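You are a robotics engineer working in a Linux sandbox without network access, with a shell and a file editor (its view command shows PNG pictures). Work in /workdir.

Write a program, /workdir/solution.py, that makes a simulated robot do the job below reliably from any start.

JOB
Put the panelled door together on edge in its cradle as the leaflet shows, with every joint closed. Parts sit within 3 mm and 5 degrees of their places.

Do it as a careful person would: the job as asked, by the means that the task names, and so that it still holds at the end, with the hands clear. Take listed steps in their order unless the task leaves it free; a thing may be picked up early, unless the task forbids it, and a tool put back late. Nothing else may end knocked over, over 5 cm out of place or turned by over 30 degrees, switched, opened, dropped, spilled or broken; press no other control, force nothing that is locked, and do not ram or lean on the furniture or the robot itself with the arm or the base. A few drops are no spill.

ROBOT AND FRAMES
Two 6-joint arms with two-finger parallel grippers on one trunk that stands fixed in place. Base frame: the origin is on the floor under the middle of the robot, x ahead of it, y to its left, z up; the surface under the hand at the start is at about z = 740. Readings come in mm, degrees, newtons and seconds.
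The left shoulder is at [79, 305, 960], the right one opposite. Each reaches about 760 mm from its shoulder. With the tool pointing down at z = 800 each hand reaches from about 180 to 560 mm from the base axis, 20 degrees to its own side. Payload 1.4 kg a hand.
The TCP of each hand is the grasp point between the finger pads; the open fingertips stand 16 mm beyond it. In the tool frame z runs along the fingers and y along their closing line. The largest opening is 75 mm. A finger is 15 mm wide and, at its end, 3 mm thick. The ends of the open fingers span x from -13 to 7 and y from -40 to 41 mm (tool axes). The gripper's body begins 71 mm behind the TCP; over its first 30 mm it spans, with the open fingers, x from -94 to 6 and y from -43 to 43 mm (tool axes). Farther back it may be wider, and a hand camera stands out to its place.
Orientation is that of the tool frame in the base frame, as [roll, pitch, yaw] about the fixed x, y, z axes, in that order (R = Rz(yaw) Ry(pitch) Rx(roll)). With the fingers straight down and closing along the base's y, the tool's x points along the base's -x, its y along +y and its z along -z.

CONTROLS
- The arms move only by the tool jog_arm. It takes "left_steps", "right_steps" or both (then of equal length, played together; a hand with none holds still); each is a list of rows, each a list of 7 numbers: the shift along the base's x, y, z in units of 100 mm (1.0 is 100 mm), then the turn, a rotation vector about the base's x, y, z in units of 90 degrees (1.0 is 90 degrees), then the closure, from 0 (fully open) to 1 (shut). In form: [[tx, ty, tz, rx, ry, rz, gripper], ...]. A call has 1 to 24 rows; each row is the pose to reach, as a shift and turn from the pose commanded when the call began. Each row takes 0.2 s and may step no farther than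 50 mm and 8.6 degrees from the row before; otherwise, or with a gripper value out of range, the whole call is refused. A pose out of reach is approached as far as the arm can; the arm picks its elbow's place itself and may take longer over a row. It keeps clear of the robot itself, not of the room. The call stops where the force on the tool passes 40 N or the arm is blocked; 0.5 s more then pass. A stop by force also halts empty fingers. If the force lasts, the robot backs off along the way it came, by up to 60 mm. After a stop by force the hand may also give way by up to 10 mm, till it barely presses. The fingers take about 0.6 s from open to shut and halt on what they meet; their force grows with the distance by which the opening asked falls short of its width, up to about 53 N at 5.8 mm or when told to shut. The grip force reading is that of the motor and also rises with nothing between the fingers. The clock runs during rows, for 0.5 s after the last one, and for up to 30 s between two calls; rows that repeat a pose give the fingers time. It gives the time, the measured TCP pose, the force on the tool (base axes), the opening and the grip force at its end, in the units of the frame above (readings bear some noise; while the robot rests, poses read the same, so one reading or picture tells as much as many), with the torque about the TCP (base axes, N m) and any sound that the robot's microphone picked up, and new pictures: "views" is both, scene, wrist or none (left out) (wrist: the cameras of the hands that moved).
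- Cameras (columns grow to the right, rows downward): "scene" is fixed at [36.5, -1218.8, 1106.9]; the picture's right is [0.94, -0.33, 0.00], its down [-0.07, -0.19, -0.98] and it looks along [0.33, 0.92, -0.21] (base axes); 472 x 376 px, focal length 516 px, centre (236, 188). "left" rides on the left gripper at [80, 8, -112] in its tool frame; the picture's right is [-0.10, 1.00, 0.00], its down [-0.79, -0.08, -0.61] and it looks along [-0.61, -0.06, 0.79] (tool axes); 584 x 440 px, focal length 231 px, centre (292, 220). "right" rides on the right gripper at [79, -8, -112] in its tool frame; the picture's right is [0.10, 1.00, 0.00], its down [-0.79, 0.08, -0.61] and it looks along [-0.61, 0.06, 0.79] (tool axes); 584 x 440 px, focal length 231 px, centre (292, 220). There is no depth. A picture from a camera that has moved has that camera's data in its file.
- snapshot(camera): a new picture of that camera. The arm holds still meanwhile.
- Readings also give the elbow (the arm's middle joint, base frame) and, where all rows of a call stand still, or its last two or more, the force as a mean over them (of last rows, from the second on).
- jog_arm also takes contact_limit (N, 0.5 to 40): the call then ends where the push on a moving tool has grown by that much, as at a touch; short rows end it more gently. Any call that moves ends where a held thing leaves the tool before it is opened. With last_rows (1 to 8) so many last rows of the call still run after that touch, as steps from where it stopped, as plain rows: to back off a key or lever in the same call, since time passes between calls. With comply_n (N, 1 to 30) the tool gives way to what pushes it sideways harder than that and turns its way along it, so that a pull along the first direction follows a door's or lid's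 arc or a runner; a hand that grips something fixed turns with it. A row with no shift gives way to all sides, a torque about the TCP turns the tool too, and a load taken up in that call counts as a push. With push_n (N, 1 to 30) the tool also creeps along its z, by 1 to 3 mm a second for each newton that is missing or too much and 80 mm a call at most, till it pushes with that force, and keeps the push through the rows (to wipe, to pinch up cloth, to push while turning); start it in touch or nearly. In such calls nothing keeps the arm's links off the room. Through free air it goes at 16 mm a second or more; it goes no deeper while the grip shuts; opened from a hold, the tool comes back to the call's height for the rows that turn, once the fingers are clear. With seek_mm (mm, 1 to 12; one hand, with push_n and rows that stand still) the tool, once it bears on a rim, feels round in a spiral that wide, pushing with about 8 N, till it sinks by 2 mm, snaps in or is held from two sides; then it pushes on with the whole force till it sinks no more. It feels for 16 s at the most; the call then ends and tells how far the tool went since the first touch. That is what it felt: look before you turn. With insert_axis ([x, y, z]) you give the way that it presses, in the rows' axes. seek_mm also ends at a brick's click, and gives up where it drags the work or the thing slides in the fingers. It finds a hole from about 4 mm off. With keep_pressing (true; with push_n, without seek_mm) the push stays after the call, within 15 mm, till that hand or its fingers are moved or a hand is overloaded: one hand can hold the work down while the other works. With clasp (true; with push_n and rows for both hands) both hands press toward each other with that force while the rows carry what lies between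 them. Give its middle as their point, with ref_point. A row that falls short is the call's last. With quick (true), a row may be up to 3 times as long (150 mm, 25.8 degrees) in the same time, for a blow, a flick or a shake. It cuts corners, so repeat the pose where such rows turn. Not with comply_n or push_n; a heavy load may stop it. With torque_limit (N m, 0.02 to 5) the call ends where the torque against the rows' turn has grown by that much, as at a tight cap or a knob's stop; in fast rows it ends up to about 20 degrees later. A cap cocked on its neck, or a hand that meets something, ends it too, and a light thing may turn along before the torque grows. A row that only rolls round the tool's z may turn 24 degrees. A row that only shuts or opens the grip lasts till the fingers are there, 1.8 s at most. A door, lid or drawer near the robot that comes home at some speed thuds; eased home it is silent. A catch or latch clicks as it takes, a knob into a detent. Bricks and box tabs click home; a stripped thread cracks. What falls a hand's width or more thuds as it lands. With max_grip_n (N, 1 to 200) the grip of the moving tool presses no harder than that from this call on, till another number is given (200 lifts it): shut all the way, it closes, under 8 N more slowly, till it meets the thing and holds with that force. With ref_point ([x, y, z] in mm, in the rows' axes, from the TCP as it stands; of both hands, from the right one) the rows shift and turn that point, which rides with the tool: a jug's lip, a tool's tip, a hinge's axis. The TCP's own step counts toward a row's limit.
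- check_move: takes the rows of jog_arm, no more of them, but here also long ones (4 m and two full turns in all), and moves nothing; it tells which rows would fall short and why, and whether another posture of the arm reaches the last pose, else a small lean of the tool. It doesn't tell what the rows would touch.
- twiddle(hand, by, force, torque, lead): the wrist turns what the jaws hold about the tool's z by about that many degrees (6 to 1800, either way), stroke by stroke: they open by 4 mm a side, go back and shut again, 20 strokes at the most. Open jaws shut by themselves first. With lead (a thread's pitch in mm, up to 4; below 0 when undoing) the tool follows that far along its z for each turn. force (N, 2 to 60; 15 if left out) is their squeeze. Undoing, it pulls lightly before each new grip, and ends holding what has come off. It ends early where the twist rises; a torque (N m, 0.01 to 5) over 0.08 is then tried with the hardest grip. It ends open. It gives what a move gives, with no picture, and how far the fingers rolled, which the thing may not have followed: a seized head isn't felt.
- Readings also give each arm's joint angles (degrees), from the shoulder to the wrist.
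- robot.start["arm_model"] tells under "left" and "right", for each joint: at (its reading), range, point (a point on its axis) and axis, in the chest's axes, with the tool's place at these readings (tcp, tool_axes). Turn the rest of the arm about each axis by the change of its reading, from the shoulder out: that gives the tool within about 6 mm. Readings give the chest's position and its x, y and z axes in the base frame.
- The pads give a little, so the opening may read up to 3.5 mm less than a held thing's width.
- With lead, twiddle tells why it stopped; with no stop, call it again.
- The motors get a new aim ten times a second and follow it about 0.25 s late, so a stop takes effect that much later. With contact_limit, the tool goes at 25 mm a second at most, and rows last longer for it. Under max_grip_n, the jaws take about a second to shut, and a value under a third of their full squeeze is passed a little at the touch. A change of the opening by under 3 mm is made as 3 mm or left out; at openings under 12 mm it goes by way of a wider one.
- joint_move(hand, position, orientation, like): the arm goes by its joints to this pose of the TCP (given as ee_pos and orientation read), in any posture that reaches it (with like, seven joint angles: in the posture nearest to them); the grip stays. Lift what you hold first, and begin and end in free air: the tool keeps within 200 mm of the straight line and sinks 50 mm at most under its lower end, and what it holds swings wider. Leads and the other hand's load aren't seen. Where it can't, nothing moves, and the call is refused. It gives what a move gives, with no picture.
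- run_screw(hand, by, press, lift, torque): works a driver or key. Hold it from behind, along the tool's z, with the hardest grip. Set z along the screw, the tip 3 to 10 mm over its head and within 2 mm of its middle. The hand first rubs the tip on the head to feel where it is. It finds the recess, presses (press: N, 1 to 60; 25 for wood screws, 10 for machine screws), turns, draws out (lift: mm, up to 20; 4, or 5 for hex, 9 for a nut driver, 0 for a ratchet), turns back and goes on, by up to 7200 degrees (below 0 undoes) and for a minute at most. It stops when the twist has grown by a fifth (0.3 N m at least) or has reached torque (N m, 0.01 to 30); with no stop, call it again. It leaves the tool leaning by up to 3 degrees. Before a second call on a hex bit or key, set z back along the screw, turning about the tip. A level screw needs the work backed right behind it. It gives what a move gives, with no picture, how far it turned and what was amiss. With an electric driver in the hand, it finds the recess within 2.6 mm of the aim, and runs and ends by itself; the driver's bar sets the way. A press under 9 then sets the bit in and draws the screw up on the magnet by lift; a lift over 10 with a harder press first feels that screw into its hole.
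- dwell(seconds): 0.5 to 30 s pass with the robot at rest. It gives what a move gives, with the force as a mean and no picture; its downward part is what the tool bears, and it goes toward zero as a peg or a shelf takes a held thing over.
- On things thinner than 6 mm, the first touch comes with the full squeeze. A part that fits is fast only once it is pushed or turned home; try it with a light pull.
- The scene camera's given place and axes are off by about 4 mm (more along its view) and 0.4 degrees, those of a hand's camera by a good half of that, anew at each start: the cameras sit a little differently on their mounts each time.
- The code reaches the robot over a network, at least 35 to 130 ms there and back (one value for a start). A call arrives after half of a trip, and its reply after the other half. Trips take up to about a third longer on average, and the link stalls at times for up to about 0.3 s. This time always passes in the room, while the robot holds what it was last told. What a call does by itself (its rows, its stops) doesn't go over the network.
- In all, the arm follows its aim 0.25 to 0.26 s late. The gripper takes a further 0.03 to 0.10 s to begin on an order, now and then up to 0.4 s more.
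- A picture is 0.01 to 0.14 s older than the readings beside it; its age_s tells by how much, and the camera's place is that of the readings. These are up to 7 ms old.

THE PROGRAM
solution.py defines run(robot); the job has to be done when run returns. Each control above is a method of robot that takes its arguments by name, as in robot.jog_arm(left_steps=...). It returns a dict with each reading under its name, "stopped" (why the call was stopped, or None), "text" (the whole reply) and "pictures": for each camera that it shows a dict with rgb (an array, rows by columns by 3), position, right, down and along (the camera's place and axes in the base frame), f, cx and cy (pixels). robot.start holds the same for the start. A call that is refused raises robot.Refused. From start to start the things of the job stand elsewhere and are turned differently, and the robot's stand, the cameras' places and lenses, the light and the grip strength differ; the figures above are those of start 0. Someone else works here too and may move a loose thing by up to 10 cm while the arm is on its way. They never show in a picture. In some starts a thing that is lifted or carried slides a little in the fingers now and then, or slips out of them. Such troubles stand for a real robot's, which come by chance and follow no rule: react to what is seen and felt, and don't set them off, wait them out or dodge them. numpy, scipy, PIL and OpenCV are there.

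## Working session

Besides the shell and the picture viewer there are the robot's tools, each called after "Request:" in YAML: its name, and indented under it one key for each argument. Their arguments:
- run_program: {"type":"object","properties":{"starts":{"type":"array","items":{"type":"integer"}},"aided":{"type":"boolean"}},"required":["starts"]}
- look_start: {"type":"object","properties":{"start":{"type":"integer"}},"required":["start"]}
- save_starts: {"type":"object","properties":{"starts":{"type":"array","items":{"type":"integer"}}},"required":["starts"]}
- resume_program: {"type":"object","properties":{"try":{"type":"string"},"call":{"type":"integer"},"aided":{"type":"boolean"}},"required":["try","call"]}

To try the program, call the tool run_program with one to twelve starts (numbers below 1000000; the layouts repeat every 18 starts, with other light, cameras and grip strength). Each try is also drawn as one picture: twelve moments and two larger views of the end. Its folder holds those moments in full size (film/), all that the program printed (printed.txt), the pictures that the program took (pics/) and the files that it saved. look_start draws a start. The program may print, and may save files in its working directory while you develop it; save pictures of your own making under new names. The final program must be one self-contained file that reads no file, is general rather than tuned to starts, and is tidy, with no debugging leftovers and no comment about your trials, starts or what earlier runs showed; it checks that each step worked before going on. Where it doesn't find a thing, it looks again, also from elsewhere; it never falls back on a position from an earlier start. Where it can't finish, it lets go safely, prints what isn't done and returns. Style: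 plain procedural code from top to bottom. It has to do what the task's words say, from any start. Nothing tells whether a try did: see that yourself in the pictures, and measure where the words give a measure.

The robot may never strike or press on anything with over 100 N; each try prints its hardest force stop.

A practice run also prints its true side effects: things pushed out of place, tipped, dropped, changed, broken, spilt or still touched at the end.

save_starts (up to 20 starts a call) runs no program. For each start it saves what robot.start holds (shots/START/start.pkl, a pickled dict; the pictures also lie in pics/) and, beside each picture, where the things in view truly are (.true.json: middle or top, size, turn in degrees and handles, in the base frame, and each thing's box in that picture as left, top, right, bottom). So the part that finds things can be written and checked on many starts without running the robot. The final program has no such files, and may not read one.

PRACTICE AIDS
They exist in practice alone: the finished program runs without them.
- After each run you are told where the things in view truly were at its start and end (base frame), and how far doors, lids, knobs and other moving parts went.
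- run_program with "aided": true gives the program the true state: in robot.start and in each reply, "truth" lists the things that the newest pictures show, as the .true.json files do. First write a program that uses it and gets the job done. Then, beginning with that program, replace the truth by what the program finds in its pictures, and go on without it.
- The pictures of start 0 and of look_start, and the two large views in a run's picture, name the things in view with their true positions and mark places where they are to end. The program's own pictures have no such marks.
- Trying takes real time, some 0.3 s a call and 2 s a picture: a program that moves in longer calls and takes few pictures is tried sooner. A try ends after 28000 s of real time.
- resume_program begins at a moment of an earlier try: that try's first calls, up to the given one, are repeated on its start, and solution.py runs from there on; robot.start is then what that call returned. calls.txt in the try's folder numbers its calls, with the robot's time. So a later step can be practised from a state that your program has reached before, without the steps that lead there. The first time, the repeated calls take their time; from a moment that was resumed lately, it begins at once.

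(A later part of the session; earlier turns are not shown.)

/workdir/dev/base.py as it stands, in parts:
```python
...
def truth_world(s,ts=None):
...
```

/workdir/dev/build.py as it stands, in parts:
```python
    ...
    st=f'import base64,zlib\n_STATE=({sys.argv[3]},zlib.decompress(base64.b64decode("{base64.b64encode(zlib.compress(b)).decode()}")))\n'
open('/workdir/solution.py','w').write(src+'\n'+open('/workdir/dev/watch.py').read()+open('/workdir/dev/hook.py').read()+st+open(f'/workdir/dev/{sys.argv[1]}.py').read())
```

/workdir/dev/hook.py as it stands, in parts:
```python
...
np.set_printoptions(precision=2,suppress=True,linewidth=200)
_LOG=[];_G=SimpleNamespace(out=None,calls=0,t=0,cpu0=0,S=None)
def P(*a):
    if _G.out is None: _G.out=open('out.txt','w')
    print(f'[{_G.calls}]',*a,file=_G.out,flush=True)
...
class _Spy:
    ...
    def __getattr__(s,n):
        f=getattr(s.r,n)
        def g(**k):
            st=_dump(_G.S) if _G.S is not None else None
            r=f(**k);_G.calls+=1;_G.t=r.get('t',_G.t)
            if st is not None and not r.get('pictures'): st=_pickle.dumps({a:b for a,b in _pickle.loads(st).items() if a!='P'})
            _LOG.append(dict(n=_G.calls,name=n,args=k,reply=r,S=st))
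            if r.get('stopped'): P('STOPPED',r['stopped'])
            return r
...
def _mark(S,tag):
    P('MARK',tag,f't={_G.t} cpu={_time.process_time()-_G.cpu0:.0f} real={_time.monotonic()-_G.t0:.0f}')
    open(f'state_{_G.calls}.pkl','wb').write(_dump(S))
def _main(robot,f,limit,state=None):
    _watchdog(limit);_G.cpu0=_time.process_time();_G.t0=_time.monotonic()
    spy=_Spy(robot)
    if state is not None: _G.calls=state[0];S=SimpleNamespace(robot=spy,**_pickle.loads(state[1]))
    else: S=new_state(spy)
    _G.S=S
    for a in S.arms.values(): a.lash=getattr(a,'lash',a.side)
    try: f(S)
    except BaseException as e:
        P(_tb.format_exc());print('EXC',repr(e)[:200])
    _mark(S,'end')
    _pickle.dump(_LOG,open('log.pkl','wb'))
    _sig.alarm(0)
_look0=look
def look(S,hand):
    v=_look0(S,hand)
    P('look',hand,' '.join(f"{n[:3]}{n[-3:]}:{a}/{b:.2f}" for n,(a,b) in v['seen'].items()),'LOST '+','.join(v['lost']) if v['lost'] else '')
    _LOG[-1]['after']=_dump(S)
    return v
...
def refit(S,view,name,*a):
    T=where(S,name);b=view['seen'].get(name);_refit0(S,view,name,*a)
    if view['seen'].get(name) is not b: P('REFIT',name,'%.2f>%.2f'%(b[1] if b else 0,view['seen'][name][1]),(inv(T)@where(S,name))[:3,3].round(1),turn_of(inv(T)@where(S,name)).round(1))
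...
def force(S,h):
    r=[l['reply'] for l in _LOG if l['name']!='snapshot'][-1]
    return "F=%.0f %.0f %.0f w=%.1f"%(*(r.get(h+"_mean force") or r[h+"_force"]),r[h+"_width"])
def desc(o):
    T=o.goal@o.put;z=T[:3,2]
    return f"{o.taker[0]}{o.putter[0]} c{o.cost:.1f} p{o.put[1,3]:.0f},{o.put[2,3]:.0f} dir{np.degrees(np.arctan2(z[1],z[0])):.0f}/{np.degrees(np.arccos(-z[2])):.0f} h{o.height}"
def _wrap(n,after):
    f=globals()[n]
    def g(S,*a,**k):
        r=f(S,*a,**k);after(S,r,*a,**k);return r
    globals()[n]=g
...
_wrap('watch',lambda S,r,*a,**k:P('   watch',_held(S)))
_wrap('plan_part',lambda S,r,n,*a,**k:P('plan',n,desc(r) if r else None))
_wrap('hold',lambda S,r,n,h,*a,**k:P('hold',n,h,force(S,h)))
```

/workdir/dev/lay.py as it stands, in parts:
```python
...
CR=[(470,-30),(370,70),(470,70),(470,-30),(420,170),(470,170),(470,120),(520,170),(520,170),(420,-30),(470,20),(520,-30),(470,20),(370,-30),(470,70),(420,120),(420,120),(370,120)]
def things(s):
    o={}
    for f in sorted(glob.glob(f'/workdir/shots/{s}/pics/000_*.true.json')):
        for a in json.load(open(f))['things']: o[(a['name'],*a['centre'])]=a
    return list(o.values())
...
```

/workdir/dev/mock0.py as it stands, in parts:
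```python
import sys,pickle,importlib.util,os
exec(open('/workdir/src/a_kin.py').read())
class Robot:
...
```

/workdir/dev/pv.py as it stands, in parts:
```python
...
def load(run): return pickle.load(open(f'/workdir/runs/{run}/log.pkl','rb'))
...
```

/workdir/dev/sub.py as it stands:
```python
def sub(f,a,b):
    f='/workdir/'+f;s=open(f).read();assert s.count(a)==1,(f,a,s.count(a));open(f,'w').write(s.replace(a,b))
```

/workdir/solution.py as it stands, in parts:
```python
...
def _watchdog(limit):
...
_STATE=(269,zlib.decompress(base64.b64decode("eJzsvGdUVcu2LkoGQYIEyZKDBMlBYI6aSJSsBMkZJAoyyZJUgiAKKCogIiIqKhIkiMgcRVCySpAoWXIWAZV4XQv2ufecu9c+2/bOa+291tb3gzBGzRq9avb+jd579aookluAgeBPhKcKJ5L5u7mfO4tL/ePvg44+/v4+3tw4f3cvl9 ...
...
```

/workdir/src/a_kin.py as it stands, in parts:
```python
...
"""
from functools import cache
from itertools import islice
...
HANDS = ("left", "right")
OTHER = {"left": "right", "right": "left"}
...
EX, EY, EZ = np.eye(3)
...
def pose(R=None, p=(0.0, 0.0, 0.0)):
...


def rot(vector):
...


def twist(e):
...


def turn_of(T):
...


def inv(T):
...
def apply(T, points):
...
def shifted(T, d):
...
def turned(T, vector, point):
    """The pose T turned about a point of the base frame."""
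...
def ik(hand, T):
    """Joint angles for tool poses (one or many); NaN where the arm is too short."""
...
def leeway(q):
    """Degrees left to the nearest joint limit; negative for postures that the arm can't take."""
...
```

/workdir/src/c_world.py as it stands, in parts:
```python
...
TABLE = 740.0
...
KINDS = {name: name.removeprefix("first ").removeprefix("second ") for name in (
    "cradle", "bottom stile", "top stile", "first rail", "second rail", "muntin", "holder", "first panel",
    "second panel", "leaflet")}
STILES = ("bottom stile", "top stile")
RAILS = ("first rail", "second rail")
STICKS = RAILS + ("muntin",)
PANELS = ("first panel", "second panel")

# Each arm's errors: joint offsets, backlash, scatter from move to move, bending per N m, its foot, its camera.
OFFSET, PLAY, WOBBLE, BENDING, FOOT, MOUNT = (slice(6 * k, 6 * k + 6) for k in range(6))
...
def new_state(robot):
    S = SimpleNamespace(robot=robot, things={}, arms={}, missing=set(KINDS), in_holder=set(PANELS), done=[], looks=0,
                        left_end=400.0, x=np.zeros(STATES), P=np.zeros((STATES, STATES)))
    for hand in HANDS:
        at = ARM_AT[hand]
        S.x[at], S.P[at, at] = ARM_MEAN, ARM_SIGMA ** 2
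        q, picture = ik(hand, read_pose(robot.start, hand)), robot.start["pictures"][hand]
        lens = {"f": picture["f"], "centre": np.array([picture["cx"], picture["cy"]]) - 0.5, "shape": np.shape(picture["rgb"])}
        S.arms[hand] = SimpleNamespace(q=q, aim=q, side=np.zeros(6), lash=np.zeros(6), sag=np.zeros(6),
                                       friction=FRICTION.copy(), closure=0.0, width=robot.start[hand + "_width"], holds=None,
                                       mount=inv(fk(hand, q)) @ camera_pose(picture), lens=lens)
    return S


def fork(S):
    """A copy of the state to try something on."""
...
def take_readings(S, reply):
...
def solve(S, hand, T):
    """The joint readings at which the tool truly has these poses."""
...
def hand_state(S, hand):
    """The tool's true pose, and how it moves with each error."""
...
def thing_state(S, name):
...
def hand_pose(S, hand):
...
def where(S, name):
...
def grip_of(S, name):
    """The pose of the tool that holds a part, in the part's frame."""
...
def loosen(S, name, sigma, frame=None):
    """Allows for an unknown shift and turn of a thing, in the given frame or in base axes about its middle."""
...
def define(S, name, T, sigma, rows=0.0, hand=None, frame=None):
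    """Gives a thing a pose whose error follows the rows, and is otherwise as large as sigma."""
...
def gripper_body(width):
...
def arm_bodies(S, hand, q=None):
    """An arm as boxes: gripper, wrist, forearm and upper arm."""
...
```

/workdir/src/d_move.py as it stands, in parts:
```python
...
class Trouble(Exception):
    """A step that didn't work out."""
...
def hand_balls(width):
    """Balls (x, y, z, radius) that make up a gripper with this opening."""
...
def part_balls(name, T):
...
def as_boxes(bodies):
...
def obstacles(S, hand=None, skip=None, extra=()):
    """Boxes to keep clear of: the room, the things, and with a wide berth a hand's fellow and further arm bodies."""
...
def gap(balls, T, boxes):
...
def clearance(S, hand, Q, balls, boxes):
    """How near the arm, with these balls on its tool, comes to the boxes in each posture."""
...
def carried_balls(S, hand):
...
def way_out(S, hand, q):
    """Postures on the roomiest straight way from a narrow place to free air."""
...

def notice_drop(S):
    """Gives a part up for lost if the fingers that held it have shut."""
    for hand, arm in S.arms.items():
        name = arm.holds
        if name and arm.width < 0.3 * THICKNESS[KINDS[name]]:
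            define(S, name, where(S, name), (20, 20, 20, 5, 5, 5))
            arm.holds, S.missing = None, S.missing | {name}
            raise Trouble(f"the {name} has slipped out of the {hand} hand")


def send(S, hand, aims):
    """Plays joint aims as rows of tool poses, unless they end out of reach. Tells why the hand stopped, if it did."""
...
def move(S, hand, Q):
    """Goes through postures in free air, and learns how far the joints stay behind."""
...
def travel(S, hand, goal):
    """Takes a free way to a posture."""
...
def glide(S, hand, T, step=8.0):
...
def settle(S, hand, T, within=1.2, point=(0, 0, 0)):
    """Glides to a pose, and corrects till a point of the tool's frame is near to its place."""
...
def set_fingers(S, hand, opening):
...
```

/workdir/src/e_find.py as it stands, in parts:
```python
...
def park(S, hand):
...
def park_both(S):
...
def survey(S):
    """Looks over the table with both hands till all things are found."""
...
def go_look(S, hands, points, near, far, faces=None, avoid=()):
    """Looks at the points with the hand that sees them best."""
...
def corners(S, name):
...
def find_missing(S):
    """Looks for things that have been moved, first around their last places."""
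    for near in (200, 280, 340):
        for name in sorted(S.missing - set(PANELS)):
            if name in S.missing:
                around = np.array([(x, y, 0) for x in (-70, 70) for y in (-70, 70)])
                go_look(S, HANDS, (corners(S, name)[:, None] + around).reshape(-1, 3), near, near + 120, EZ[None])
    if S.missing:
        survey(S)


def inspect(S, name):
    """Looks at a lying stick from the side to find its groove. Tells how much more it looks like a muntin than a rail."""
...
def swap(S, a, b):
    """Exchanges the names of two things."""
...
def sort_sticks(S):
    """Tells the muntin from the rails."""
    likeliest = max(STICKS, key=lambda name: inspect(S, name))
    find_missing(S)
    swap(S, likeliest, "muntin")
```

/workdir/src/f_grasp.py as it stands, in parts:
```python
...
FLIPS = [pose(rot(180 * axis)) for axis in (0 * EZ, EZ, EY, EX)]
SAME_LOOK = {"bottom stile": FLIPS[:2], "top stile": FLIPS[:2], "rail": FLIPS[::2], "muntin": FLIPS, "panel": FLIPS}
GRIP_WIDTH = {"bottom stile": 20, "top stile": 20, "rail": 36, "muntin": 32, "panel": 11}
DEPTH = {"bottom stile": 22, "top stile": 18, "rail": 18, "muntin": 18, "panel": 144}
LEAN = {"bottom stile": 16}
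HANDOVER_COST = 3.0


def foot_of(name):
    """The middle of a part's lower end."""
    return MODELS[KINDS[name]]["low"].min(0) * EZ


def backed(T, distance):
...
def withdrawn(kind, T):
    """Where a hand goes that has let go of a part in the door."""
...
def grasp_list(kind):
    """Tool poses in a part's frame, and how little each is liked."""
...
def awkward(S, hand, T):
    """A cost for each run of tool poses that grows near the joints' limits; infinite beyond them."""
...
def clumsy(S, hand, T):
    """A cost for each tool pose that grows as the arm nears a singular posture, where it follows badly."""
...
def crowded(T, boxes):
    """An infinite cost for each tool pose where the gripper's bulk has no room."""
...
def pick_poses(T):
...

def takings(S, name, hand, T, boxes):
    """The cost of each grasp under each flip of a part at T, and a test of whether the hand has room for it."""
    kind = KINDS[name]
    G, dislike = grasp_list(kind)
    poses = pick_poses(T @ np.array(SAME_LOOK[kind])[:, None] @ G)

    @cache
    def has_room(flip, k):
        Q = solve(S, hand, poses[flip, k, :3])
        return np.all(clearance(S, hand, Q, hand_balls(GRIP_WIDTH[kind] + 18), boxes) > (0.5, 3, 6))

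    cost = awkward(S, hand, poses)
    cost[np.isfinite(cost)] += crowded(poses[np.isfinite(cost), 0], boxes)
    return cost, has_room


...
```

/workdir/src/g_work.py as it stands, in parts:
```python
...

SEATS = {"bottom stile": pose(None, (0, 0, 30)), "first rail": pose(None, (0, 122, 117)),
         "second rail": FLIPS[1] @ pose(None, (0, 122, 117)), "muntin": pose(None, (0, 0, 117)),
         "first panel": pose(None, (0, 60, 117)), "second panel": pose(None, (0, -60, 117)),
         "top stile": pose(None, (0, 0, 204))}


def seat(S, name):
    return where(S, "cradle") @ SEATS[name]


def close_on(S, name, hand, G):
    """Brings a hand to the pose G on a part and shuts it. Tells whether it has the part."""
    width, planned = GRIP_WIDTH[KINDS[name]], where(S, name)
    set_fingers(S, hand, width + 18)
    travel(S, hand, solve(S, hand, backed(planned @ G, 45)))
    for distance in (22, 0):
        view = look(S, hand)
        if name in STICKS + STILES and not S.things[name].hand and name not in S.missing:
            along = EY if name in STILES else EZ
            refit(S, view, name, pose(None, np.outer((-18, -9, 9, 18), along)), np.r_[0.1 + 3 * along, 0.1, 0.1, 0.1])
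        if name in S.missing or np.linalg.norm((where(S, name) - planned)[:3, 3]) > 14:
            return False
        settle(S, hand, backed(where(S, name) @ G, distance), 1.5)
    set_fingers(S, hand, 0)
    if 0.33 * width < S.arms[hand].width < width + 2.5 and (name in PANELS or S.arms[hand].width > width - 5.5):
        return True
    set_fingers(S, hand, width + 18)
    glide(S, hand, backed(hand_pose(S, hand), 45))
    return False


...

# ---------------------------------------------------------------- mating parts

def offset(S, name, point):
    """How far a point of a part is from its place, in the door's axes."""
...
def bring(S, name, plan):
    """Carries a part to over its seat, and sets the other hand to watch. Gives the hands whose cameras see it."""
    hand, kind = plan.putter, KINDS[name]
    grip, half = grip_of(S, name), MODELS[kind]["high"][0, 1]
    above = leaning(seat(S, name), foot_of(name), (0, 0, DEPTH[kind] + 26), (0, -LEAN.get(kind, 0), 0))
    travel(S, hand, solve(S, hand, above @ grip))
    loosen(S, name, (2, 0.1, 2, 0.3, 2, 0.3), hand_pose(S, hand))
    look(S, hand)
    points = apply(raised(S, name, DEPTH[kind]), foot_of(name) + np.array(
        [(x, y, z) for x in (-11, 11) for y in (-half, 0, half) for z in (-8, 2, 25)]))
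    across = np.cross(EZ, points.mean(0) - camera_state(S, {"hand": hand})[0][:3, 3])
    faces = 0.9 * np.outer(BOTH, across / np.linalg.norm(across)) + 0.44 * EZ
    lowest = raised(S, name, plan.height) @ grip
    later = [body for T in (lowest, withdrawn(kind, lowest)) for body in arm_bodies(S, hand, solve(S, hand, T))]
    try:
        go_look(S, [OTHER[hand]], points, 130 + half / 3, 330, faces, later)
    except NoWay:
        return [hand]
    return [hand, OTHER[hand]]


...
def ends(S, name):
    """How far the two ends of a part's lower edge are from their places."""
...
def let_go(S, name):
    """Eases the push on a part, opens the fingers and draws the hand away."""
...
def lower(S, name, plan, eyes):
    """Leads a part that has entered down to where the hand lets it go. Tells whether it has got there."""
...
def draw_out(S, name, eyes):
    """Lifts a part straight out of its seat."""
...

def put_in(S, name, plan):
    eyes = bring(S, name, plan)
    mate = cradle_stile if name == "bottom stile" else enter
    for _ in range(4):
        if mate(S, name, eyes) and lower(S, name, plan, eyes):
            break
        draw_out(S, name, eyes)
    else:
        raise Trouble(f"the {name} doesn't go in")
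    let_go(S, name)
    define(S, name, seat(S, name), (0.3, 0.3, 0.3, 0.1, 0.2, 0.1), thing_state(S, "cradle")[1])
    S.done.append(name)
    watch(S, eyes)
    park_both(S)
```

```bash
cd /workdir; cat > /tmp/e.py <<'E'
exec(open('dev/sub.py').read())
sub('src/d_move.py','arm.width < 0.3 * THICKNESS[KINDS[name]]','arm.width < GRIP_WIDTH[KINDS[name]] - 8')
sub('src/f_grasp.py','GRIP_WIDTH = {"bottom stile": 20, "top stile": 20, "rail": 36, "muntin": 32, "panel": 11}\n','')
sub('src/c_world.py','PANELS = ("first panel", "second panel")\n','PANELS = ("first panel", "second panel")\nGRIP_WIDTH = {"bottom stile": 20, "top stile": 20, "rail": 36, "muntin": 32, "panel": 11}\n')
s=open('src/f_grasp.py').read()
a=s.index('def takings(S')
s=s[:a]+'''def askew(G, angle):
    """Grasps turned about the upright through their own points."""
    return pose(rot(angle * EZ) @ G[..., :3, :3], G[..., :3, 3])


def all_grasps(kind):
    """The grasps under each flip of the part, and how little each is liked."""
    G, dislike = grasp_list(kind)
    return np.concatenate([flip @ G for flip in SAME_LOOK[kind]]), np.tile(dislike, len(SAME_LOOK[kind]))


def takings(S, name, hand, poses, opening):
    """The cost of each tool pose for picking a part up, and a test of whether the hand has room for it."""
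    poses, boxes = pick_poses(poses), obstacles(S)

    @cache
    def has_room(k):
        return np.all(clearance(S, hand, solve(S, hand, poses[k, :3]), hand_balls(opening), boxes) > (0.5, 3, 6))

    cost = awkward(S, hand, poses)
    cost[np.isfinite(cost)] += crowded(poses[np.isfinite(cost), 0], boxes)
    return cost, has_room


def puttings(S, name, hand, G):
    """The cost of each grasp at the part's seat, and how far over the seat each has to let go (None: no room at all)."""
    kind, goal = KINDS[name], seat(S, name)
    boxes, balls = obstacles(S, skip=name), hand_balls(GRIP_WIDTH[kind] + 10)
    ups = np.linspace(0, DEPTH[kind], 13 if kind == "panel" else 3)
    highest = ups[5] if kind == "panel" else 0

    @cache
    def height(k):
        T = shifted(goal @ G[k], ups[:, None] * EZ)
        Q = solve(S, hand, np.array([*T, *withdrawn(kind, T)]))
        going, leaving = ((leeway(Q) > 2) & (clearance(S, hand, np.nan_to_num(Q), balls, boxes) > 5)).reshape(2, -1)
        return next((up for n, up in enumerate(ups) if up <= highest and going[n:].all() and leaving[n]), None)

    entry = turned(shifted(goal, (DEPTH[kind] + 10) * EZ), -LEAN.get(kind, 0) * EY, apply(goal, foot_of(name)) + DEPTH[kind] * EZ)
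    poses = np.stack([shifted(goal, highest * EZ) @ G, shifted(goal, (DEPTH[kind] + 6) * EZ) @ G, shifted(entry, 18 * EZ) @ G], 1)
    cost = awkward(S, hand, poses)
    some = np.isfinite(cost)
    cost[some] += clumsy(S, hand, poses[some, 1]) + crowded(poses[some, 0], boxes)
    for failed in [put for other, putter, put in S.failures if (other, putter) == (name, hand)]:
        cost += 2 * np.exp(-np.linalg.norm(turn_of(G @ inv(failed)), axis=-1) / 15)
    return cost, height


def cheapest(cost, test, count):
    """Indices of the lowest costs that pass the test."""
    order = (np.unravel_index(k, cost.shape) for k in np.argsort(cost, None)[:min(500, np.isfinite(cost).sum())])
    return list(islice((index for index in order if test(*index)), count))


def stage(cost, hand, grasp, flip=pose(), height=0.0, place=None, then=None):
    """A hand's hold on a part. Either the part is passed on at a place, or it is flipped and let go at a height."""
    return SimpleNamespace(cost=cost, hand=hand, grasp=grasp, flip=flip, height=height, place=place, then=then)


@cache
def meeting_places():
    points = np.random.default_rng(0).uniform((230, -120, 950), (470, 120, 1270), (5000, 3))
    return pose(Rot.random(len(points), random_state=0).as_matrix(), points)


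def passes(S, name, gives, gets, count):
    """The best ways to pass a part on, from one of the first holds to one of the second."""
    if not gives or not gets:
        return []
    giver, getter, places, opening = gives[0].hand, gets[0].hand, meeting_places(), GRIP_WIDTH[KINDS[name]] + 18
    gives = gives[::len(gives) // 60 + 1]

    def strained(hold):
        room = np.minimum(*(leeway(ik(hold.hand, places @ backed(hold.grasp, distance))) for distance in (0, 60)))
        return hold.cost + np.where(room > 9, np.maximum(32 - room, 0) ** 2 / 250, np.inf)

    giving = np.array([strained(give) + (places[:, 2, 3] - 950) / 300 for give in gives])
    getting = np.array([strained(get) for get in gets])
    balls, boxes = hand_balls(opening), obstacles(S, skip=name)
    apart = np.array([gap(balls, np.array([get.grasp for get in gets]), as_boxes([(gripper_body(opening), give.grasp)]))
                      for give in gives])
    place = np.array([(costs + getting).argmin(1) for costs in giving])
    cost = np.take_along_axis(giving, place, 1) + getting[np.arange(len(gets)), place]
    cost += HANDOVER_COST + np.where(apart > 6, np.maximum(22 - apart, 0) / 8, np.inf)

    def has_space(i, j):
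        Q, R = (solve(S, hold.hand, np.array([backed(places[place[i, j]] @ hold.grasp, d) for d in (0, 30, 60)]))
                for hold in (gives[i], gets[j]))
        return (min(leeway(Q).min(), leeway(R).min()) > 5
                and clearance(S, giver, Q, np.vstack([balls, part_balls(name, inv(gives[i].grasp))]), boxes).min() > 30
                and clearance(S, getter, R, balls, boxes).min() > 30
                and clearance(S, getter, R, balls, as_boxes(arm_bodies(S, giver, Q[0])[1:])).min() > 30
                and clearance(S, giver, Q, balls, as_boxes(arm_bodies(S, getter, R[0])[1:])).min() > 30)

    cost[cost > cost.min(1, keepdims=True) + (np.inf if count == 1 else 1e-6)] = np.inf
    return [stage(cost[i, j], giver, gives[i].grasp, place=places[place[i, j]], then=gets[j])
            for i, j in cheapest(cost, has_space, count)]


def plan_part(S, name):
    """The first hold of the best way to bring a part to its seat, in one hand or passed on once or twice."""
    kind, holder = KINDS[name], S.things[name].hand
    flips = SAME_LOOK[kind]
    G, dislike = grasp_list(kind)
    first, first_dislike = (grip_of(S, name)[None], np.zeros(1)) if holder else all_grasps(kind)
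    plans, takes, puts = [], {}, {}
    for hand in HANDS:
        put_cost, height = puttings(S, name, hand, G)
        puts[hand] = sorted((stage(put_cost[k] + dislike[k] + height(k) / 25, hand, flip @ G[k], flip, height(k))
                             for k, in cheapest(put_cost + dislike, lambda k: height(k) is not None, 60) for flip in flips),
                            key=lambda put: put.cost)[:100]
        if holder:
            takes[hand] = [stage(0.0, hand, first[0])] * (hand == holder)
            put_cost, height = puttings(S, name, hand, inv(np.array(flips)) @ first[0])
            plans += [stage(put_cost[k] + height(k) / 25, hand, first[0], flips[k], height(k))
                      for k, in cheapest(put_cost, lambda k: hand == holder and height(k) is not None, 4)]
            continue
        take_cost, has_room = takings(S, name, hand, where(S, name) @ first, GRIP_WIDTH[kind] + 18)
        takes[hand] = [stage(take_cost[k] + first_dislike[k] / 4, hand, first[k]) for k, in cheapest(take_cost, has_room, 120)]
        cost = (take_cost + first_dislike).reshape(len(flips), -1) + put_cost
        plans += [stage(cost[f, k] + height(k) / 25, hand, flips[f] @ G[k], flips[f], height(k))
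                  for f, k in cheapest(cost, lambda f, k: height(k) is not None and has_room(f * len(G) + k), 12)]
    if min((plan.cost for plan in plans), default=np.inf) > HANDOVER_COST + 1:
        plans += [plan for hand in HANDS for plan in passes(S, name, takes[hand], puts[OTHER[hand]], 1)]
    if not plans:
        for hand in HANDS:
            middle = [stage(cost / 4, OTHER[hand], grasp) for grasp, cost in zip(*all_grasps(kind))]
            middle = [middle[k] for k in np.random.default_rng(0).permutation(len(middle))[:240]]
            onward = [plan for k in range(0, 240, 48) for plan in passes(S, name, middle[k:k + 48], puts[hand] if takes[hand] else [], 12)]
            plans += passes(S, name, takes[hand], onward, 1)
    return min(plans, key=lambda plan: plan.cost, default=None)
'''
s=s.replace('''def foot_of(name):''','''SEATS = {"bottom stile": pose(None, (0, 0, 30)), "first rail": pose(None, (0, 122, 117)),
         "second rail": FLIPS[1] @ pose(None, (0, 122, 117)), "muntin": pose(None, (0, 0, 117)),
         "first panel": pose(None, (0, 60, 117)), "second panel": pose(None, (0, -60, 117)),
         "top stile": pose(None, (0, 0, 204))}


def seat(S, name):
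    return where(S, "cradle") @ SEATS[name]


def foot_of(name):''').replace('HANDOVER_COST = 3.0\n\n\n','HANDOVER_COST = 3.0\n')
open('src/f_grasp.py','w').write(s)
s=open('src/g_work.py').read()
a=s.index('SEATS = {');b=s.index('def close_on')
s=s[:a]+s[b:]
open('src/g_work.py','w').write(s)
sub('src/c_world.py','left_end=400.0,','failures=[], left_end=400.0,')
E
python3 /tmp/e.py
cat > dev/t3.py <<'E'
exec(open('/workdir/dev/base.py').read())
def world(s):
    st=pickle.load(open(f'/workdir/shots/{s}/start.pkl','rb'));W=truth_world(s)
    S=new_state(SimpleNamespace(start=st));take_readings(S,st)
    for n,T in W.items(): define(S,n,T,(.5,.5,.2,.2,.2,.4))
    A=apply(W['bottom stile'],[(0,140,0),(0,-140,0)])
    x=max(CR[s][0]+280,*[p[0]+40 for p in A if abs(p[1]-CR[s][1]-40)<230],0)
    define(S,'leaflet',pose(rot(30*EY),(x,CR[s][1]+60,740)),(1,1,.2,.2,.2,.4))
    S.left_end=max(corners(S,n)[:,1].max() for n in STILES)+80
    return S
def desc(o,goal=pose()):
    if not o: return '----NONE----'
    c=o.cost;hs=o.hand[0]
    while o.then: o=o.then;hs+=o.hand[0]
    g=inv(o.flip)@o.grasp;T=goal@g;z=T[:3,2]
    return f"{hs} c{c:.1f} p{g[1,3]:.0f},{g[2,3]:.0f} dir{np.degrees(np.arctan2(z[1],z[0])):.0f}/{np.degrees(np.arccos(-z[2])):.0f}{'u' if T[2,0]>.01 else ''} h{o.height:.0f}"
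if __name__=='__main__':
  for s in map(int,sys.argv[1].split(',')) if len(sys.argv)>1 else range(18):
    S=world(s);o=[];t=time.time()
    for n in SEATS:
        o.append(desc(plan_part(S,n),seat(S,n)));define(S,n,seat(S,n),.1)
    print(s,CR[s],f'{time.time()-t:.0f}s',' | '.join(o),flush=True)
E
(timeout 550 python3 dev/t3.py 0,1,2,3,4,5,6,7,8 > /tmp/a.txt &  timeout 550 python3 dev/t3.py 9,10,11,12,13,14,15,16,17 > /tmp/b.txt; wait); cat /tmp/a.txt /tmp/b.txt
```

```text
0 (470, -30) 4s l c2.3 p0,10 dir-90/40 h0 | r c0.2 p0,-17 dir0/70 h0 | rl c7.0 p-0,11 dir-0/60 h0 | r c0.4 p0,-17 dir-0/75 h0 | r c3.6 p20,52 dir90/60 h24 | r c2.8 p10,52 dir90/60 h12 | l c3.2 p18,3 dir-90/45 h0
1 (370, 70) 5s l c0.1 p0,3 dir-90/0 h0 | r c1.6 p0,-17 dir0/70 h0 | rl c6.1 p-0,39 dir-0/65 h0 | r c1.5 p-0,-45 dir-0/70 h0 | r c3.3 p40,52 dir90/60 h36 | r c0.3 p0,52 dir90/45 h0 | l c1.0 p0,3 dir-90/20 h0
2 (470, 70) 6s l c0.5 p0,3 dir-90/0 h0 | r c1.2 p0,-17 dir0/75 h0 | rl c5.8 p-0,25 dir-0/65 h0 | rl c6.0 p0,11 dir0/60 h0 | r c5.2 p10,66 dir90/75 h60 | r c2.5 p0,52 dir90/60 h12 | l c2.0 p0,3 dir-90/35 h0
3 (470, -30) 4s l c1.9 p0,10 dir-90/30 h0 | r c0.5 p0,-17 dir0/75 h0 | rl c6.4 p-0,25 dir-0/65 h0 | r c1.8 p0,-3 dir0/85 h0 | r c3.6 p20,52 dir90/60 h24 | r c5.4 p0,52 dir90/75 h36 | l c3.2 p18,3 dir-90/45 h0
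4 (420, 170) 5s l c0.1 p0,3 dir-90/0 h0 | rl c5.8 p0,-3 dir0/60 h0 | rl c5.8 p-0,25 dir-0/65 h0 | l c5.9 p0,53 dir0/65 h0 | r c5.2 p10,66 dir90/75 h60 | r c1.6 p0,52 dir90/60 h12 | l c1.7 p0,3 dir-90/30 h0
5 (470, 170) 5s l c2.1 p0,10 dir-90/40 h0 | l c4.7 p0,-45 dir0/70 h0 | rl c5.8 p-0,25 dir-0/65 h0 | r c2.9 p0,25 dir-0/95 h0 | lr c8.2 p-0,66 dir90/95 h48 | r c2.6 p0,52 dir90/70 h24 | l c3.3 p0,3 dir-90/35 h0
6 (470, 120) 5s l c1.3 p0,10 dir-90/20 h0 | r c2.7 p0,11 dir0/90 h0 | rl c5.8 p-0,25 dir-0/65 h0 | rl c6.0 p0,11 dir0/60 h0 | r c6.7 p10,66 dir90/75 h60 | r c2.7 p0,52 dir90/70 h24 | l c2.2 p0,3 dir-90/35 h0
7 (520, 170) 5s l c0.4 p0,3 dir-90/0 h0 | rl c6.0 p0,-3 dir0/65 h0 | rl c5.8 p-0,25 dir-0/65 h0 | r c0.9 p0,-17 dir0/80 h0 | ----NONE---- | lr c7.9 p-10,66 dir90/85 h24 | lr c10.6 p-36,10 dir90/70 h0
8 (520, 170) 6s l c0.4 p0,3 dir-90/0 h0 | rl c7.0 p0,-45 dir0/70 h0 | rl c6.3 p-0,25 dir-0/55 h0 | r c0.9 p0,-17 dir0/80 h0 | rlr c10.7 p-10,66 dir90/100 h60 | r c3.5 p0,66 dir90/90 h36 | lr c10.6 p-54,10 dir90/70 h0
9 (420, -30) 6s l c1.2 p0,10 dir-90/15 h0 | r c1.1 p0,-17 dir0/80 h0 | rl c6.4 p-0,25 dir-0/65 h0 | rl c6.0 p0,11 dir0/60 h0 | r c4.2 p10,36 dir90/45 h24 | ----NONE---- | l c1.7 p0,3 dir-90/35 h0
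10 (470, 20) 5s l c1.3 p0,10 dir-90/15 h0 | rl c5.0 p0,-17 dir0/75 h0 | rl c5.9 p-0,25 dir-0/65 h0 | r c0.4 p0,-17 dir-0/75 h0 | ----NONE---- | ----NONE---- | l c2.7 p0,10 dir-90/40 h0
11 (520, -30) 5s r c2.3 p0,10 dir90/35 h0 | r c0.2 p0,-17 dir0/70 h0 | rl c6.9 p-0,25 dir-0/65 h0 | r c3.7 p0,11 dir-0/90 h0 | ----NONE---- | ----NONE---- | l c5.5 p18,10 dir-90/55 h0
12 (470, 20) 5s l c1.3 p0,10 dir-90/15 h0 | r c0.4 p0,-17 dir0/70 h0 | rl c5.9 p-0,25 dir-0/65 h0 | r c0.2 p0,-17 dir-0/70 h0 | r c4.1 p30,66 dir90/70 h24 | r c2.4 p-10,52 dir90/60 h12 | l c2.7 p0,10 dir-90/40 h0
13 (370, -30) 6s l c0.3 p0,3 dir-90/0 h0 | rl c6.7 p0,39 dir0/60 h0 | rl c6.7 p-0,25 dir-0/60 h0 | rl c5.8 p0,39 dir0/60 h0 | rl c4.1 p-0,52 dir-90/45 h0 | r c0.7 p0,52 dir90/45 h0 | l c1.2 p0,3 dir-90/25 h0
14 (470, 70) 4s l c0.5 p0,3 dir-90/0 h0 | r c1.2 p0,-17 dir0/75 h0 | rl c5.8 p-0,25 dir-0/65 h0 | r c0.2 p0,-17 dir-0/70 h0 | ----NONE---- | ----NONE---- | l c2.0 p0,3 dir-90/35 h0
15 (420, 120) 5s l c0.1 p0,3 dir-90/0 h0 | r c2.9 p0,-17 dir0/80 h0 | rl c5.8 p-0,25 dir-0/65 h0 | r c0.8 p0,-17 dir-0/75 h0 | r c4.2 p20,66 dir90/70 h36 | r c1.3 p0,52 dir90/60 h12 | l c1.4 p0,3 dir-90/30 h0
16 (420, 120) 6s l c0.1 p0,3 dir-90/0 h0 | r c2.9 p0,-17 dir0/80 h0 | rl c5.8 p-0,25 dir-0/65 h0 | r c0.4 p0,-17 dir0/65 h0 | l c6.3 p-40,52 dir-90/60 h36 | lr c5.7 p0,66 dir90/60 h0 | l c1.4 p0,3 dir-90/30 h0
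17 (370, 120) 5s l c0.1 p0,3 dir-90/0 h0 | r c3.6 p0,-17 dir0/75 h0 | rl c6.0 p-0,39 dir-0/65 h0 | rl c6.5 p0,11 dir0/70 h0 | r c3.0 p20,52 dir90/60 h24 | lr c4.4 p-0,52 dir90/45 h0 | l c1.0 p0,3 dir-90/20 h0
```

```bash
cd /workdir; cat > /tmp/e.py <<'E'
exec(open('dev/sub.py').read())
s=open('src/g_work.py').read()
a=s.index('def close_on');b=s.index('# ---------------------------------------------------------------- mating')
s=s[:a]+'''def reach_for(S, name, hand, G, opening):
    """Brings open fingers to the pose G on a part. Tells whether the part was still in its place."""
    planned = where(S, name)
    set_fingers(S, hand, opening)
    travel(S, hand, solve(S, hand, backed(planned @ G, 45)))
    for distance in (22, 0):
        view = look(S, hand)
        if name in STICKS + STILES and not S.things[name].hand and name not in S.missing:
            along = EY if name in STILES else EZ
            refit(S, view, name, pose(None, np.outer((-18, -9, 9, 18), along)), np.r_[0.1 + 3 * along, 0.1, 0.1, 0.1])
        if name in S.missing or np.linalg.norm((where(S, name) - planned)[:3, 3]) > 14:
            return False
        settle(S, hand, backed(where(S, name) @ G, distance), 1.5)
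    return True


def close_on(S, name, hand, G):
    """Shuts a hand on a part. Tells whether the part now lies between its pads."""
    width = GRIP_WIDTH[KINDS[name]]
    if not reach_for(S, name, hand, G, width + 18):
        return False
    set_fingers(S, hand, 0)
    if not width - (7.5 if name in PANELS else 5.5) < S.arms[hand].width < width + 2.5:
        set_fingers(S, hand, width + 18)
        glide(S, hand, backed(hand_pose(S, hand), 45))
        return False
    T = hand_pose(S, hand)
    off = inv(T) @ where(S, name) @ G
    off = twist(np.r_[off[:3, 3], turn_of(off)] * (1, 0, 1, 0, 1, 0))
    define(S, name, T @ off @ inv(G), (2.5, 0.4, 2.5, 1, 1.5, 0.7), hand_state(S, hand)[1], hand, T)
    S.arms[hand].holds, S.in_holder = name, S.in_holder - {name}
    return True


def turn_holder(S, name):
    """Turns the holder a little, by pinching a panel askew, so that the panels come within reach."""
    before, options = where(S, "holder"), []
    G, dislike = grasp_list("panel")
    G, dislike = np.concatenate([flip @ G for flip in FLIPS]), np.tile(dislike, len(FLIPS))
    for angle in np.array([-24, -16, -8, 8, 16, 24]) - S.holder_turn:
        trial, cost = fork(S), abs(angle + S.holder_turn) / 8
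        for thing in S.in_holder | {"holder"}:
            define(trial, thing, turned(where(S, thing), angle * EZ, where(S, name)[:3, 3]), 0.1)
        for panel in sorted(S.in_holder):
            plan = plan_part(trial, panel)
            cost += plan.cost if plan else np.inf if panel == name else 30
            define(trial, panel, seat(S, panel), 0.1)
        poses = where(S, name) @ G
        poses[:, :3, :3] = rot(angle * EZ) @ poses[:, :3, :3]
        for hand in HANDS if np.isfinite(cost) and 4 < abs(angle) < 30 else ():
            take_cost, has_room = takings(S, name, hand, poses, 42)
            options += [(cost + take_cost[k], hand, poses[k], angle) for k, in cheapest(take_cost + dislike, has_room, 1)]
    if not options:
        raise Trouble(f"no hand can take the {name}")
    _, hand, T, angle = min(options, key=lambda option: option[0])
    park(S, OTHER[hand])
    if reach_for(S, name, hand, inv(where(S, name)) @ T, 42):
        for opening in (*range(34, 0, -6), 0, 30):
            set_fingers(S, hand, opening)
        for thing in S.in_holder | {"holder"}:
            define(S, thing, turned(where(S, thing), angle * EZ, T[:3, 3]), (5, 5, 0.2, 0.2, 0.2, 4))
        S.missing, S.holder_turn = S.missing | S.in_holder | {"holder"}, S.holder_turn + angle
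        glide(S, hand, backed(hand_pose(S, hand), 45))
        find_missing(S)
        S.holder_turn += turn_of(where(S, "holder") @ inv(before))[2] - angle


def fetch(S, name):
    """Picks a part up, unless a hand has it already. Gives the plan for it."""
    for _ in range(5):
        if not S.things[name].hand:
            find_missing(S)
        if name in S.tumbled:
            inspect(S, name)
            S.tumbled = S.tumbled - {name}
        plan = plan_part(S, name)
        if plan is None and name in S.in_holder:
            turn_holder(S, name)
            continue
        if plan is None:
            raise Trouble(f"no hand can bring the {name} to its place")
        if S.things[name].hand:
            return plan
        park(S, OTHER[plan.hand])
        if close_on(S, name, plan.hand, plan.grasp):
            glide(S, plan.hand, shifted(hand_pose(S, plan.hand), 30 * EZ))
            look(S, plan.hand)
            return plan
    raise Trouble(f"I can't get hold of the {name}")


def hand_over(S, name, plan):
    giver, taker = plan.hand, plan.then.hand
    travel(S, giver, solve(S, giver, plan.place @ grip_of(S, name)))
    if not close_on(S, name, taker, plan.then.grasp):
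        raise Trouble(f"the {taker} hand didn't get the {name}")
    S.arms[giver].holds = None
    set_fingers(S, giver, GRIP_WIDTH[KINDS[name]] + 18)
    glide(S, giver, backed(hand_pose(S, giver), 55))
    look(S, giver)
    park(S, giver)


'''+s[b:]
s=s.replace('hand, kind = plan.putter, KINDS[name]','hand, kind = plan.hand, KINDS[name]')
a=s.index('def put_in')
s=s[:a]+'''def put_in(S, name, plan):
    T, rows = thing_state(S, name)
    define(S, name, T @ plan.flip, 0, rows, plan.hand)
    S.failures.append((name, plan.hand, grip_of(S, name)))
    eyes = bring(S, name, plan)
    mate = cradle_stile if name == "bottom stile" else enter
    for _ in range(3):
        if mate(S, name, eyes) and lower(S, name, plan, eyes):
            break
        draw_out(S, name, eyes)
    else:
        raise Trouble(f"the {name} doesn't go in")
    S.failures.pop()
    let_go(S, name)
    define(S, name, seat(S, name), (0.3, 0.3, 0.3, 0.1, 0.2, 0.1), thing_state(S, "cradle")[1])
    S.done.append(name)


def check_door(S):
    """Looks at the door, and takes the parts that aren't in their seats off the list of what is done."""
    newest, doubts = S.done[-1], []
    for _ in range(3):
        loosen(S, newest, (0.3, 0.3 + (newest in PANELS), 1.5, 0.3, 0.3, 0.2))
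        view = go_look(S, HANDS, np.vstack([corners(S, name) for name in S.done]), 190, 340, np.array([(-0.8, 0, 0.6), (0.8, 0, 0.6)]))
        lifts = np.arange(5, 70 if newest in PANELS else 24, 6)[:, None] * EZ
        refit(S, view, newest, pose(None, lifts), (1, 1, 2, 1.5, 1.5, 0.5))
        for name in [name for name in S.done if name in view["lost"] and name in STICKS]:
            refit(S, view, name, [pose()], (1, 1, 0.3, 2, 2, 1))
        doubts.append({name for name in S.done if name in view["lost"] or ends(S, name)[:, 2].max() > (10 if name in PANELS else 2)})
        if not set.intersection(*doubts):
            return
    for name in set.intersection(*doubts):
        S.done.remove(name)
        if name in view["lost"]:
            lose(S, name)


# ---------------------------------------------------------------- the job

def back_off(S):
    """After some trouble: eases both arms, frees them from the work and takes the empty hands aside."""
    for hand, arm in sorted(S.arms.items(), key=lambda item: item[1].holds is not None):
        with suppress(Trouble):
            send(S, hand, [arm.q + arm.sag] * 2)
        with suppress(Trouble):
            if arm.holds is None:
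                set_fingers(S, hand, min(max(arm.width + 14, 45), 75))
            elif np.linalg.norm(offset(S, arm.holds, foot_of(arm.holds))[:2]) < 30:
                draw_out(S, arm.holds, [hand])
        with suppress(Trouble):
            move(S, hand, np.array(way_out(S, hand, arm.q)))
        with suppress(Trouble):
            look(S, hand)
            if arm.holds is None:
                park(S, hand)


def lay_down(S, hand):
    """Lays what a hand holds on a free spot of the table."""
    name, rng = S.arms[hand].holds, np.random.default_rng(0)
    balls, boxes = carried_balls(S, hand), obstacles(S, hand)
    R = Rot.from_euler("ZYZ", rng.uniform((-180, 90, -180), (180, 180, 180), (3000, 3)), degrees=True).as_matrix()
    T = pose(R, rng.uniform((250, -550, 0), (650, 550, 0), (len(R), 3)))
    T[:, 2, 3] = TABLE + 3 - (apply(T, balls[:, :3])[..., 2] - balls[:, 3]).min(1)
    T = T[np.argsort((T @ inv(grip_of(S, name)))[:, 2, 3])]
    for low in T[leeway(solve(S, hand, T)) > 8]:
        Q = solve(S, hand, shifted(low, np.array([[0], [30], [60]]) * EZ))
        if leeway(Q).min() > 5 and np.all(clearance(S, hand, Q, balls, boxes) > (1, 25, 35)):
            travel(S, hand, Q[-1])
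            glide(S, hand, low)
            let_go(S, name)
            return


def run(robot):
    S = new_state(robot)
    setbacks = 0
    while setbacks < 8 and len(S.done) < len(SEATS):
        count = len(S.done)
        try:
            if not S.sorted:
                survey(S)
                sort_sticks(S)
            name = next(name for name in (*(arm.holds for arm in S.arms.values()), *SEATS) if name and name not in S.done)
            plan = fetch(S, name)
            while plan.then:
                hand_over(S, name, plan)
                plan = plan.then
            put_in(S, name, plan)
            check_door(S)
            park_both(S)
        except (Trouble, robot.Refused) as trouble:
            print(f"Trying again: {trouble}.")
            back_off(S)
        setbacks += max(count + 1 - len(S.done), 0)
    for hand, arm in S.arms.items():
        with suppress(Trouble):
            if arm.holds:
                lay_down(S, hand)
            park(S, hand)
    left = [name for name in SEATS if name not in S.done]
    print("Not in place: " + ", ".join(left) + "." if left else "The door is together.")
'''
open('src/g_work.py','w').write(s)
sub('src/f_grasp.py','''def askew(G, angle):
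    """Grasps turned about the upright through their own points."""
    return pose(rot(angle * EZ) @ G[..., :3, :3], G[..., :3, 3])


''','')
sub('src/g_work.py','''    G, dislike = grasp_list("panel")
    G, dislike = np.concatenate([flip @ G for flip in FLIPS]), np.tile(dislike, len(FLIPS))
''','''    G, dislike = all_grasps("panel")
''')
sub('src/c_world.py','failures=[], left_end=400.0,','sorted=False, tumbled=set(), failures=[], holder_turn=0.0, left_end=400.0,')
sub('src/a_kin.py','from functools import cache','from contextlib import suppress\nfrom functools import cache')
sub('src/d_move.py','''def notice_drop(S):
    """Gives a part up for lost if the fingers that held it have shut."""
    for hand, arm in S.arms.items():
        name = arm.holds
        if name and arm.width < GRIP_WIDTH[KINDS[name]] - 8:
            define(S, name, where(S, name), (20, 20, 20, 5, 5, 5))
            arm.holds, S.missing = None, S.missing | {name}
''','''def lose(S, name):
    """Notes that a part has fallen to somewhere below."""
    define(S, name, pose(None, (*where(S, name)[:2, 3], TABLE - 200)), 1.0)
    S.missing, S.tumbled = S.missing | {name}, S.tumbled | ({name} & set(RAILS))


def notice_drop(S):
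    """Gives a part up for lost if the fingers that held it have shut."""
    for hand, arm in S.arms.items():
        name = arm.holds
        if name and arm.width < GRIP_WIDTH[KINDS[name]] - 8:
            arm.holds = None
            lose(S, name)
''')
sub('src/e_find.py','''    swap(S, likeliest, "muntin")''','''    swap(S, likeliest, "muntin")
    S.sorted = True''')
sub('src/e_find.py','''                go_look(S, HANDS, (corners(S, name)[:, None] + around).reshape(-1, 3), near, near + 120, EZ[None])''','''                points = (corners(S, name)[:, None] + around).reshape(-1, 3)
                go_look(S, HANDS, np.maximum(points, (0, -np.inf, TABLE)), near, near + 120, EZ[None])''')
s=open('dev/hook.py').read()
a=s.index('def desc(o)');b=s.index('def _wrap')
s=s[:a]+'''def desc(o,goal=pose()):
    if not o: return '----NONE----'
    c=o.cost;hs=o.hand[0]
    while o.then: o=o.then;hs+=o.hand[0]
    g=inv(o.flip)@o.grasp;T=goal@g;z=T[:3,2]
    return f"{hs} c{c:.1f} p{g[1,3]:.0f},{g[2,3]:.0f} dir{np.degrees(np.arctan2(z[1],z[0])):.0f}/{np.degrees(np.arccos(-z[2])):.0f}{'u' if T[2,0]>.01 else ''} h{o.height:.0f}"
'''+s[b:]
s=s.replace("P('plan',n,desc(r) if r else None))","P('plan',n,desc(r,seat(S,n))))")
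s=s.replace("_wrap('hold',lambda S,r,n,h,*a,**k:P('hold',n,h,force(S,h)))","""_wrap('close_on',lambda S,r,n,h,*a,**k:P('hold',n,h,r,force(S,h)))
_wrap('turn_holder',lambda S,r,*a:P('MARK holder turn',S.holder_turn))
_wrap('sort_sticks',lambda S,r,*a:_mark(S,'sorted'))
_wrap('fetch',lambda S,r,n:_mark(S,'fetched '+n))
_wrap('hand_over',lambda S,r,n,*a:_mark(S,'handed'))
_wrap('check_door',lambda S,r:_mark(S,'checked %d '%len(S.done)+' '.join('%.1f/%.1f'%tuple(ends(S,n)[:,2]) for n in S.done[-1:])))
_print=print
def print(*a,**k): _print(*a,**k);P('MARK PRINT',*a)
_back0=back_off
def back_off(S):
    P('TRACE',' < '.join(f'{f.name}:{f.lineno}' for f in _tb.extract_tb(_sys.exc_info()[2])[::-1] if f.name!='g'));_back0(S)
""")
# check_move is not counted as a call of the log
s=s.replace('''        def g(**k):
            st=''','''        if n=='check_move':
            def c(**k):
                r=f(**k);_G.checks+=1
                if 'short' in r['text']: P('CHECK',r['text'][:150])
                return r
            return c
        def g(**k):
            st=''').replace('calls=0,','calls=0,checks=0,')
s=s.replace("if l['name']!='snapshot'][-1]","if l['name']!='snapshot'][-1]").replace("real={_time.monotonic()-_G.t0:.0f}')","real={_time.monotonic()-_G.t0:.0f} checks={_G.checks}')")
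a=s.index('def _main');b=s.index('_look0=look')
s=s[:a]+'''_run0=run;_new0=new_state
def new_state(robot):
    if _STATE is not None: _G.calls=_STATE[0];_G.S=SimpleNamespace(robot=robot,**_pickle.loads(_STATE[1]))
    else: _G.S=_new0(robot)
    return _G.S
def run(robot):
    _watchdog(2000);_G.cpu0=_time.process_time();_G.t0=_time.monotonic();_G.verbose=0
    try: _run0(_Spy(robot))
    except BaseException as e:
        P(_tb.format_exc());print('EXC',repr(e)[:200])
    _mark(_G.S,'end')
    _pickle.dump(_LOG,open('log.pkl','wb'))
    _sig.alarm(0)
'''+s[b:]
open('dev/hook.py','w').write(s)
open('dev/ex11.py','w').write('')
E
python3 /tmp/e.py; python3 dev/build.py ex11; python3 -c "
import ast;ast.parse(open('solution.py').read())"; python3 -m pyflakes solution.py 2>/dev/null | head; grep -c . runs/028_start31/calls.txt; grep -c check_move runs/017*/calls.txt; du -sh runs; df -h /workdir | tail -1
```

```text
546
120
1.7G	runs
/dev/vda        252G  4.1G   78G   6% /
```

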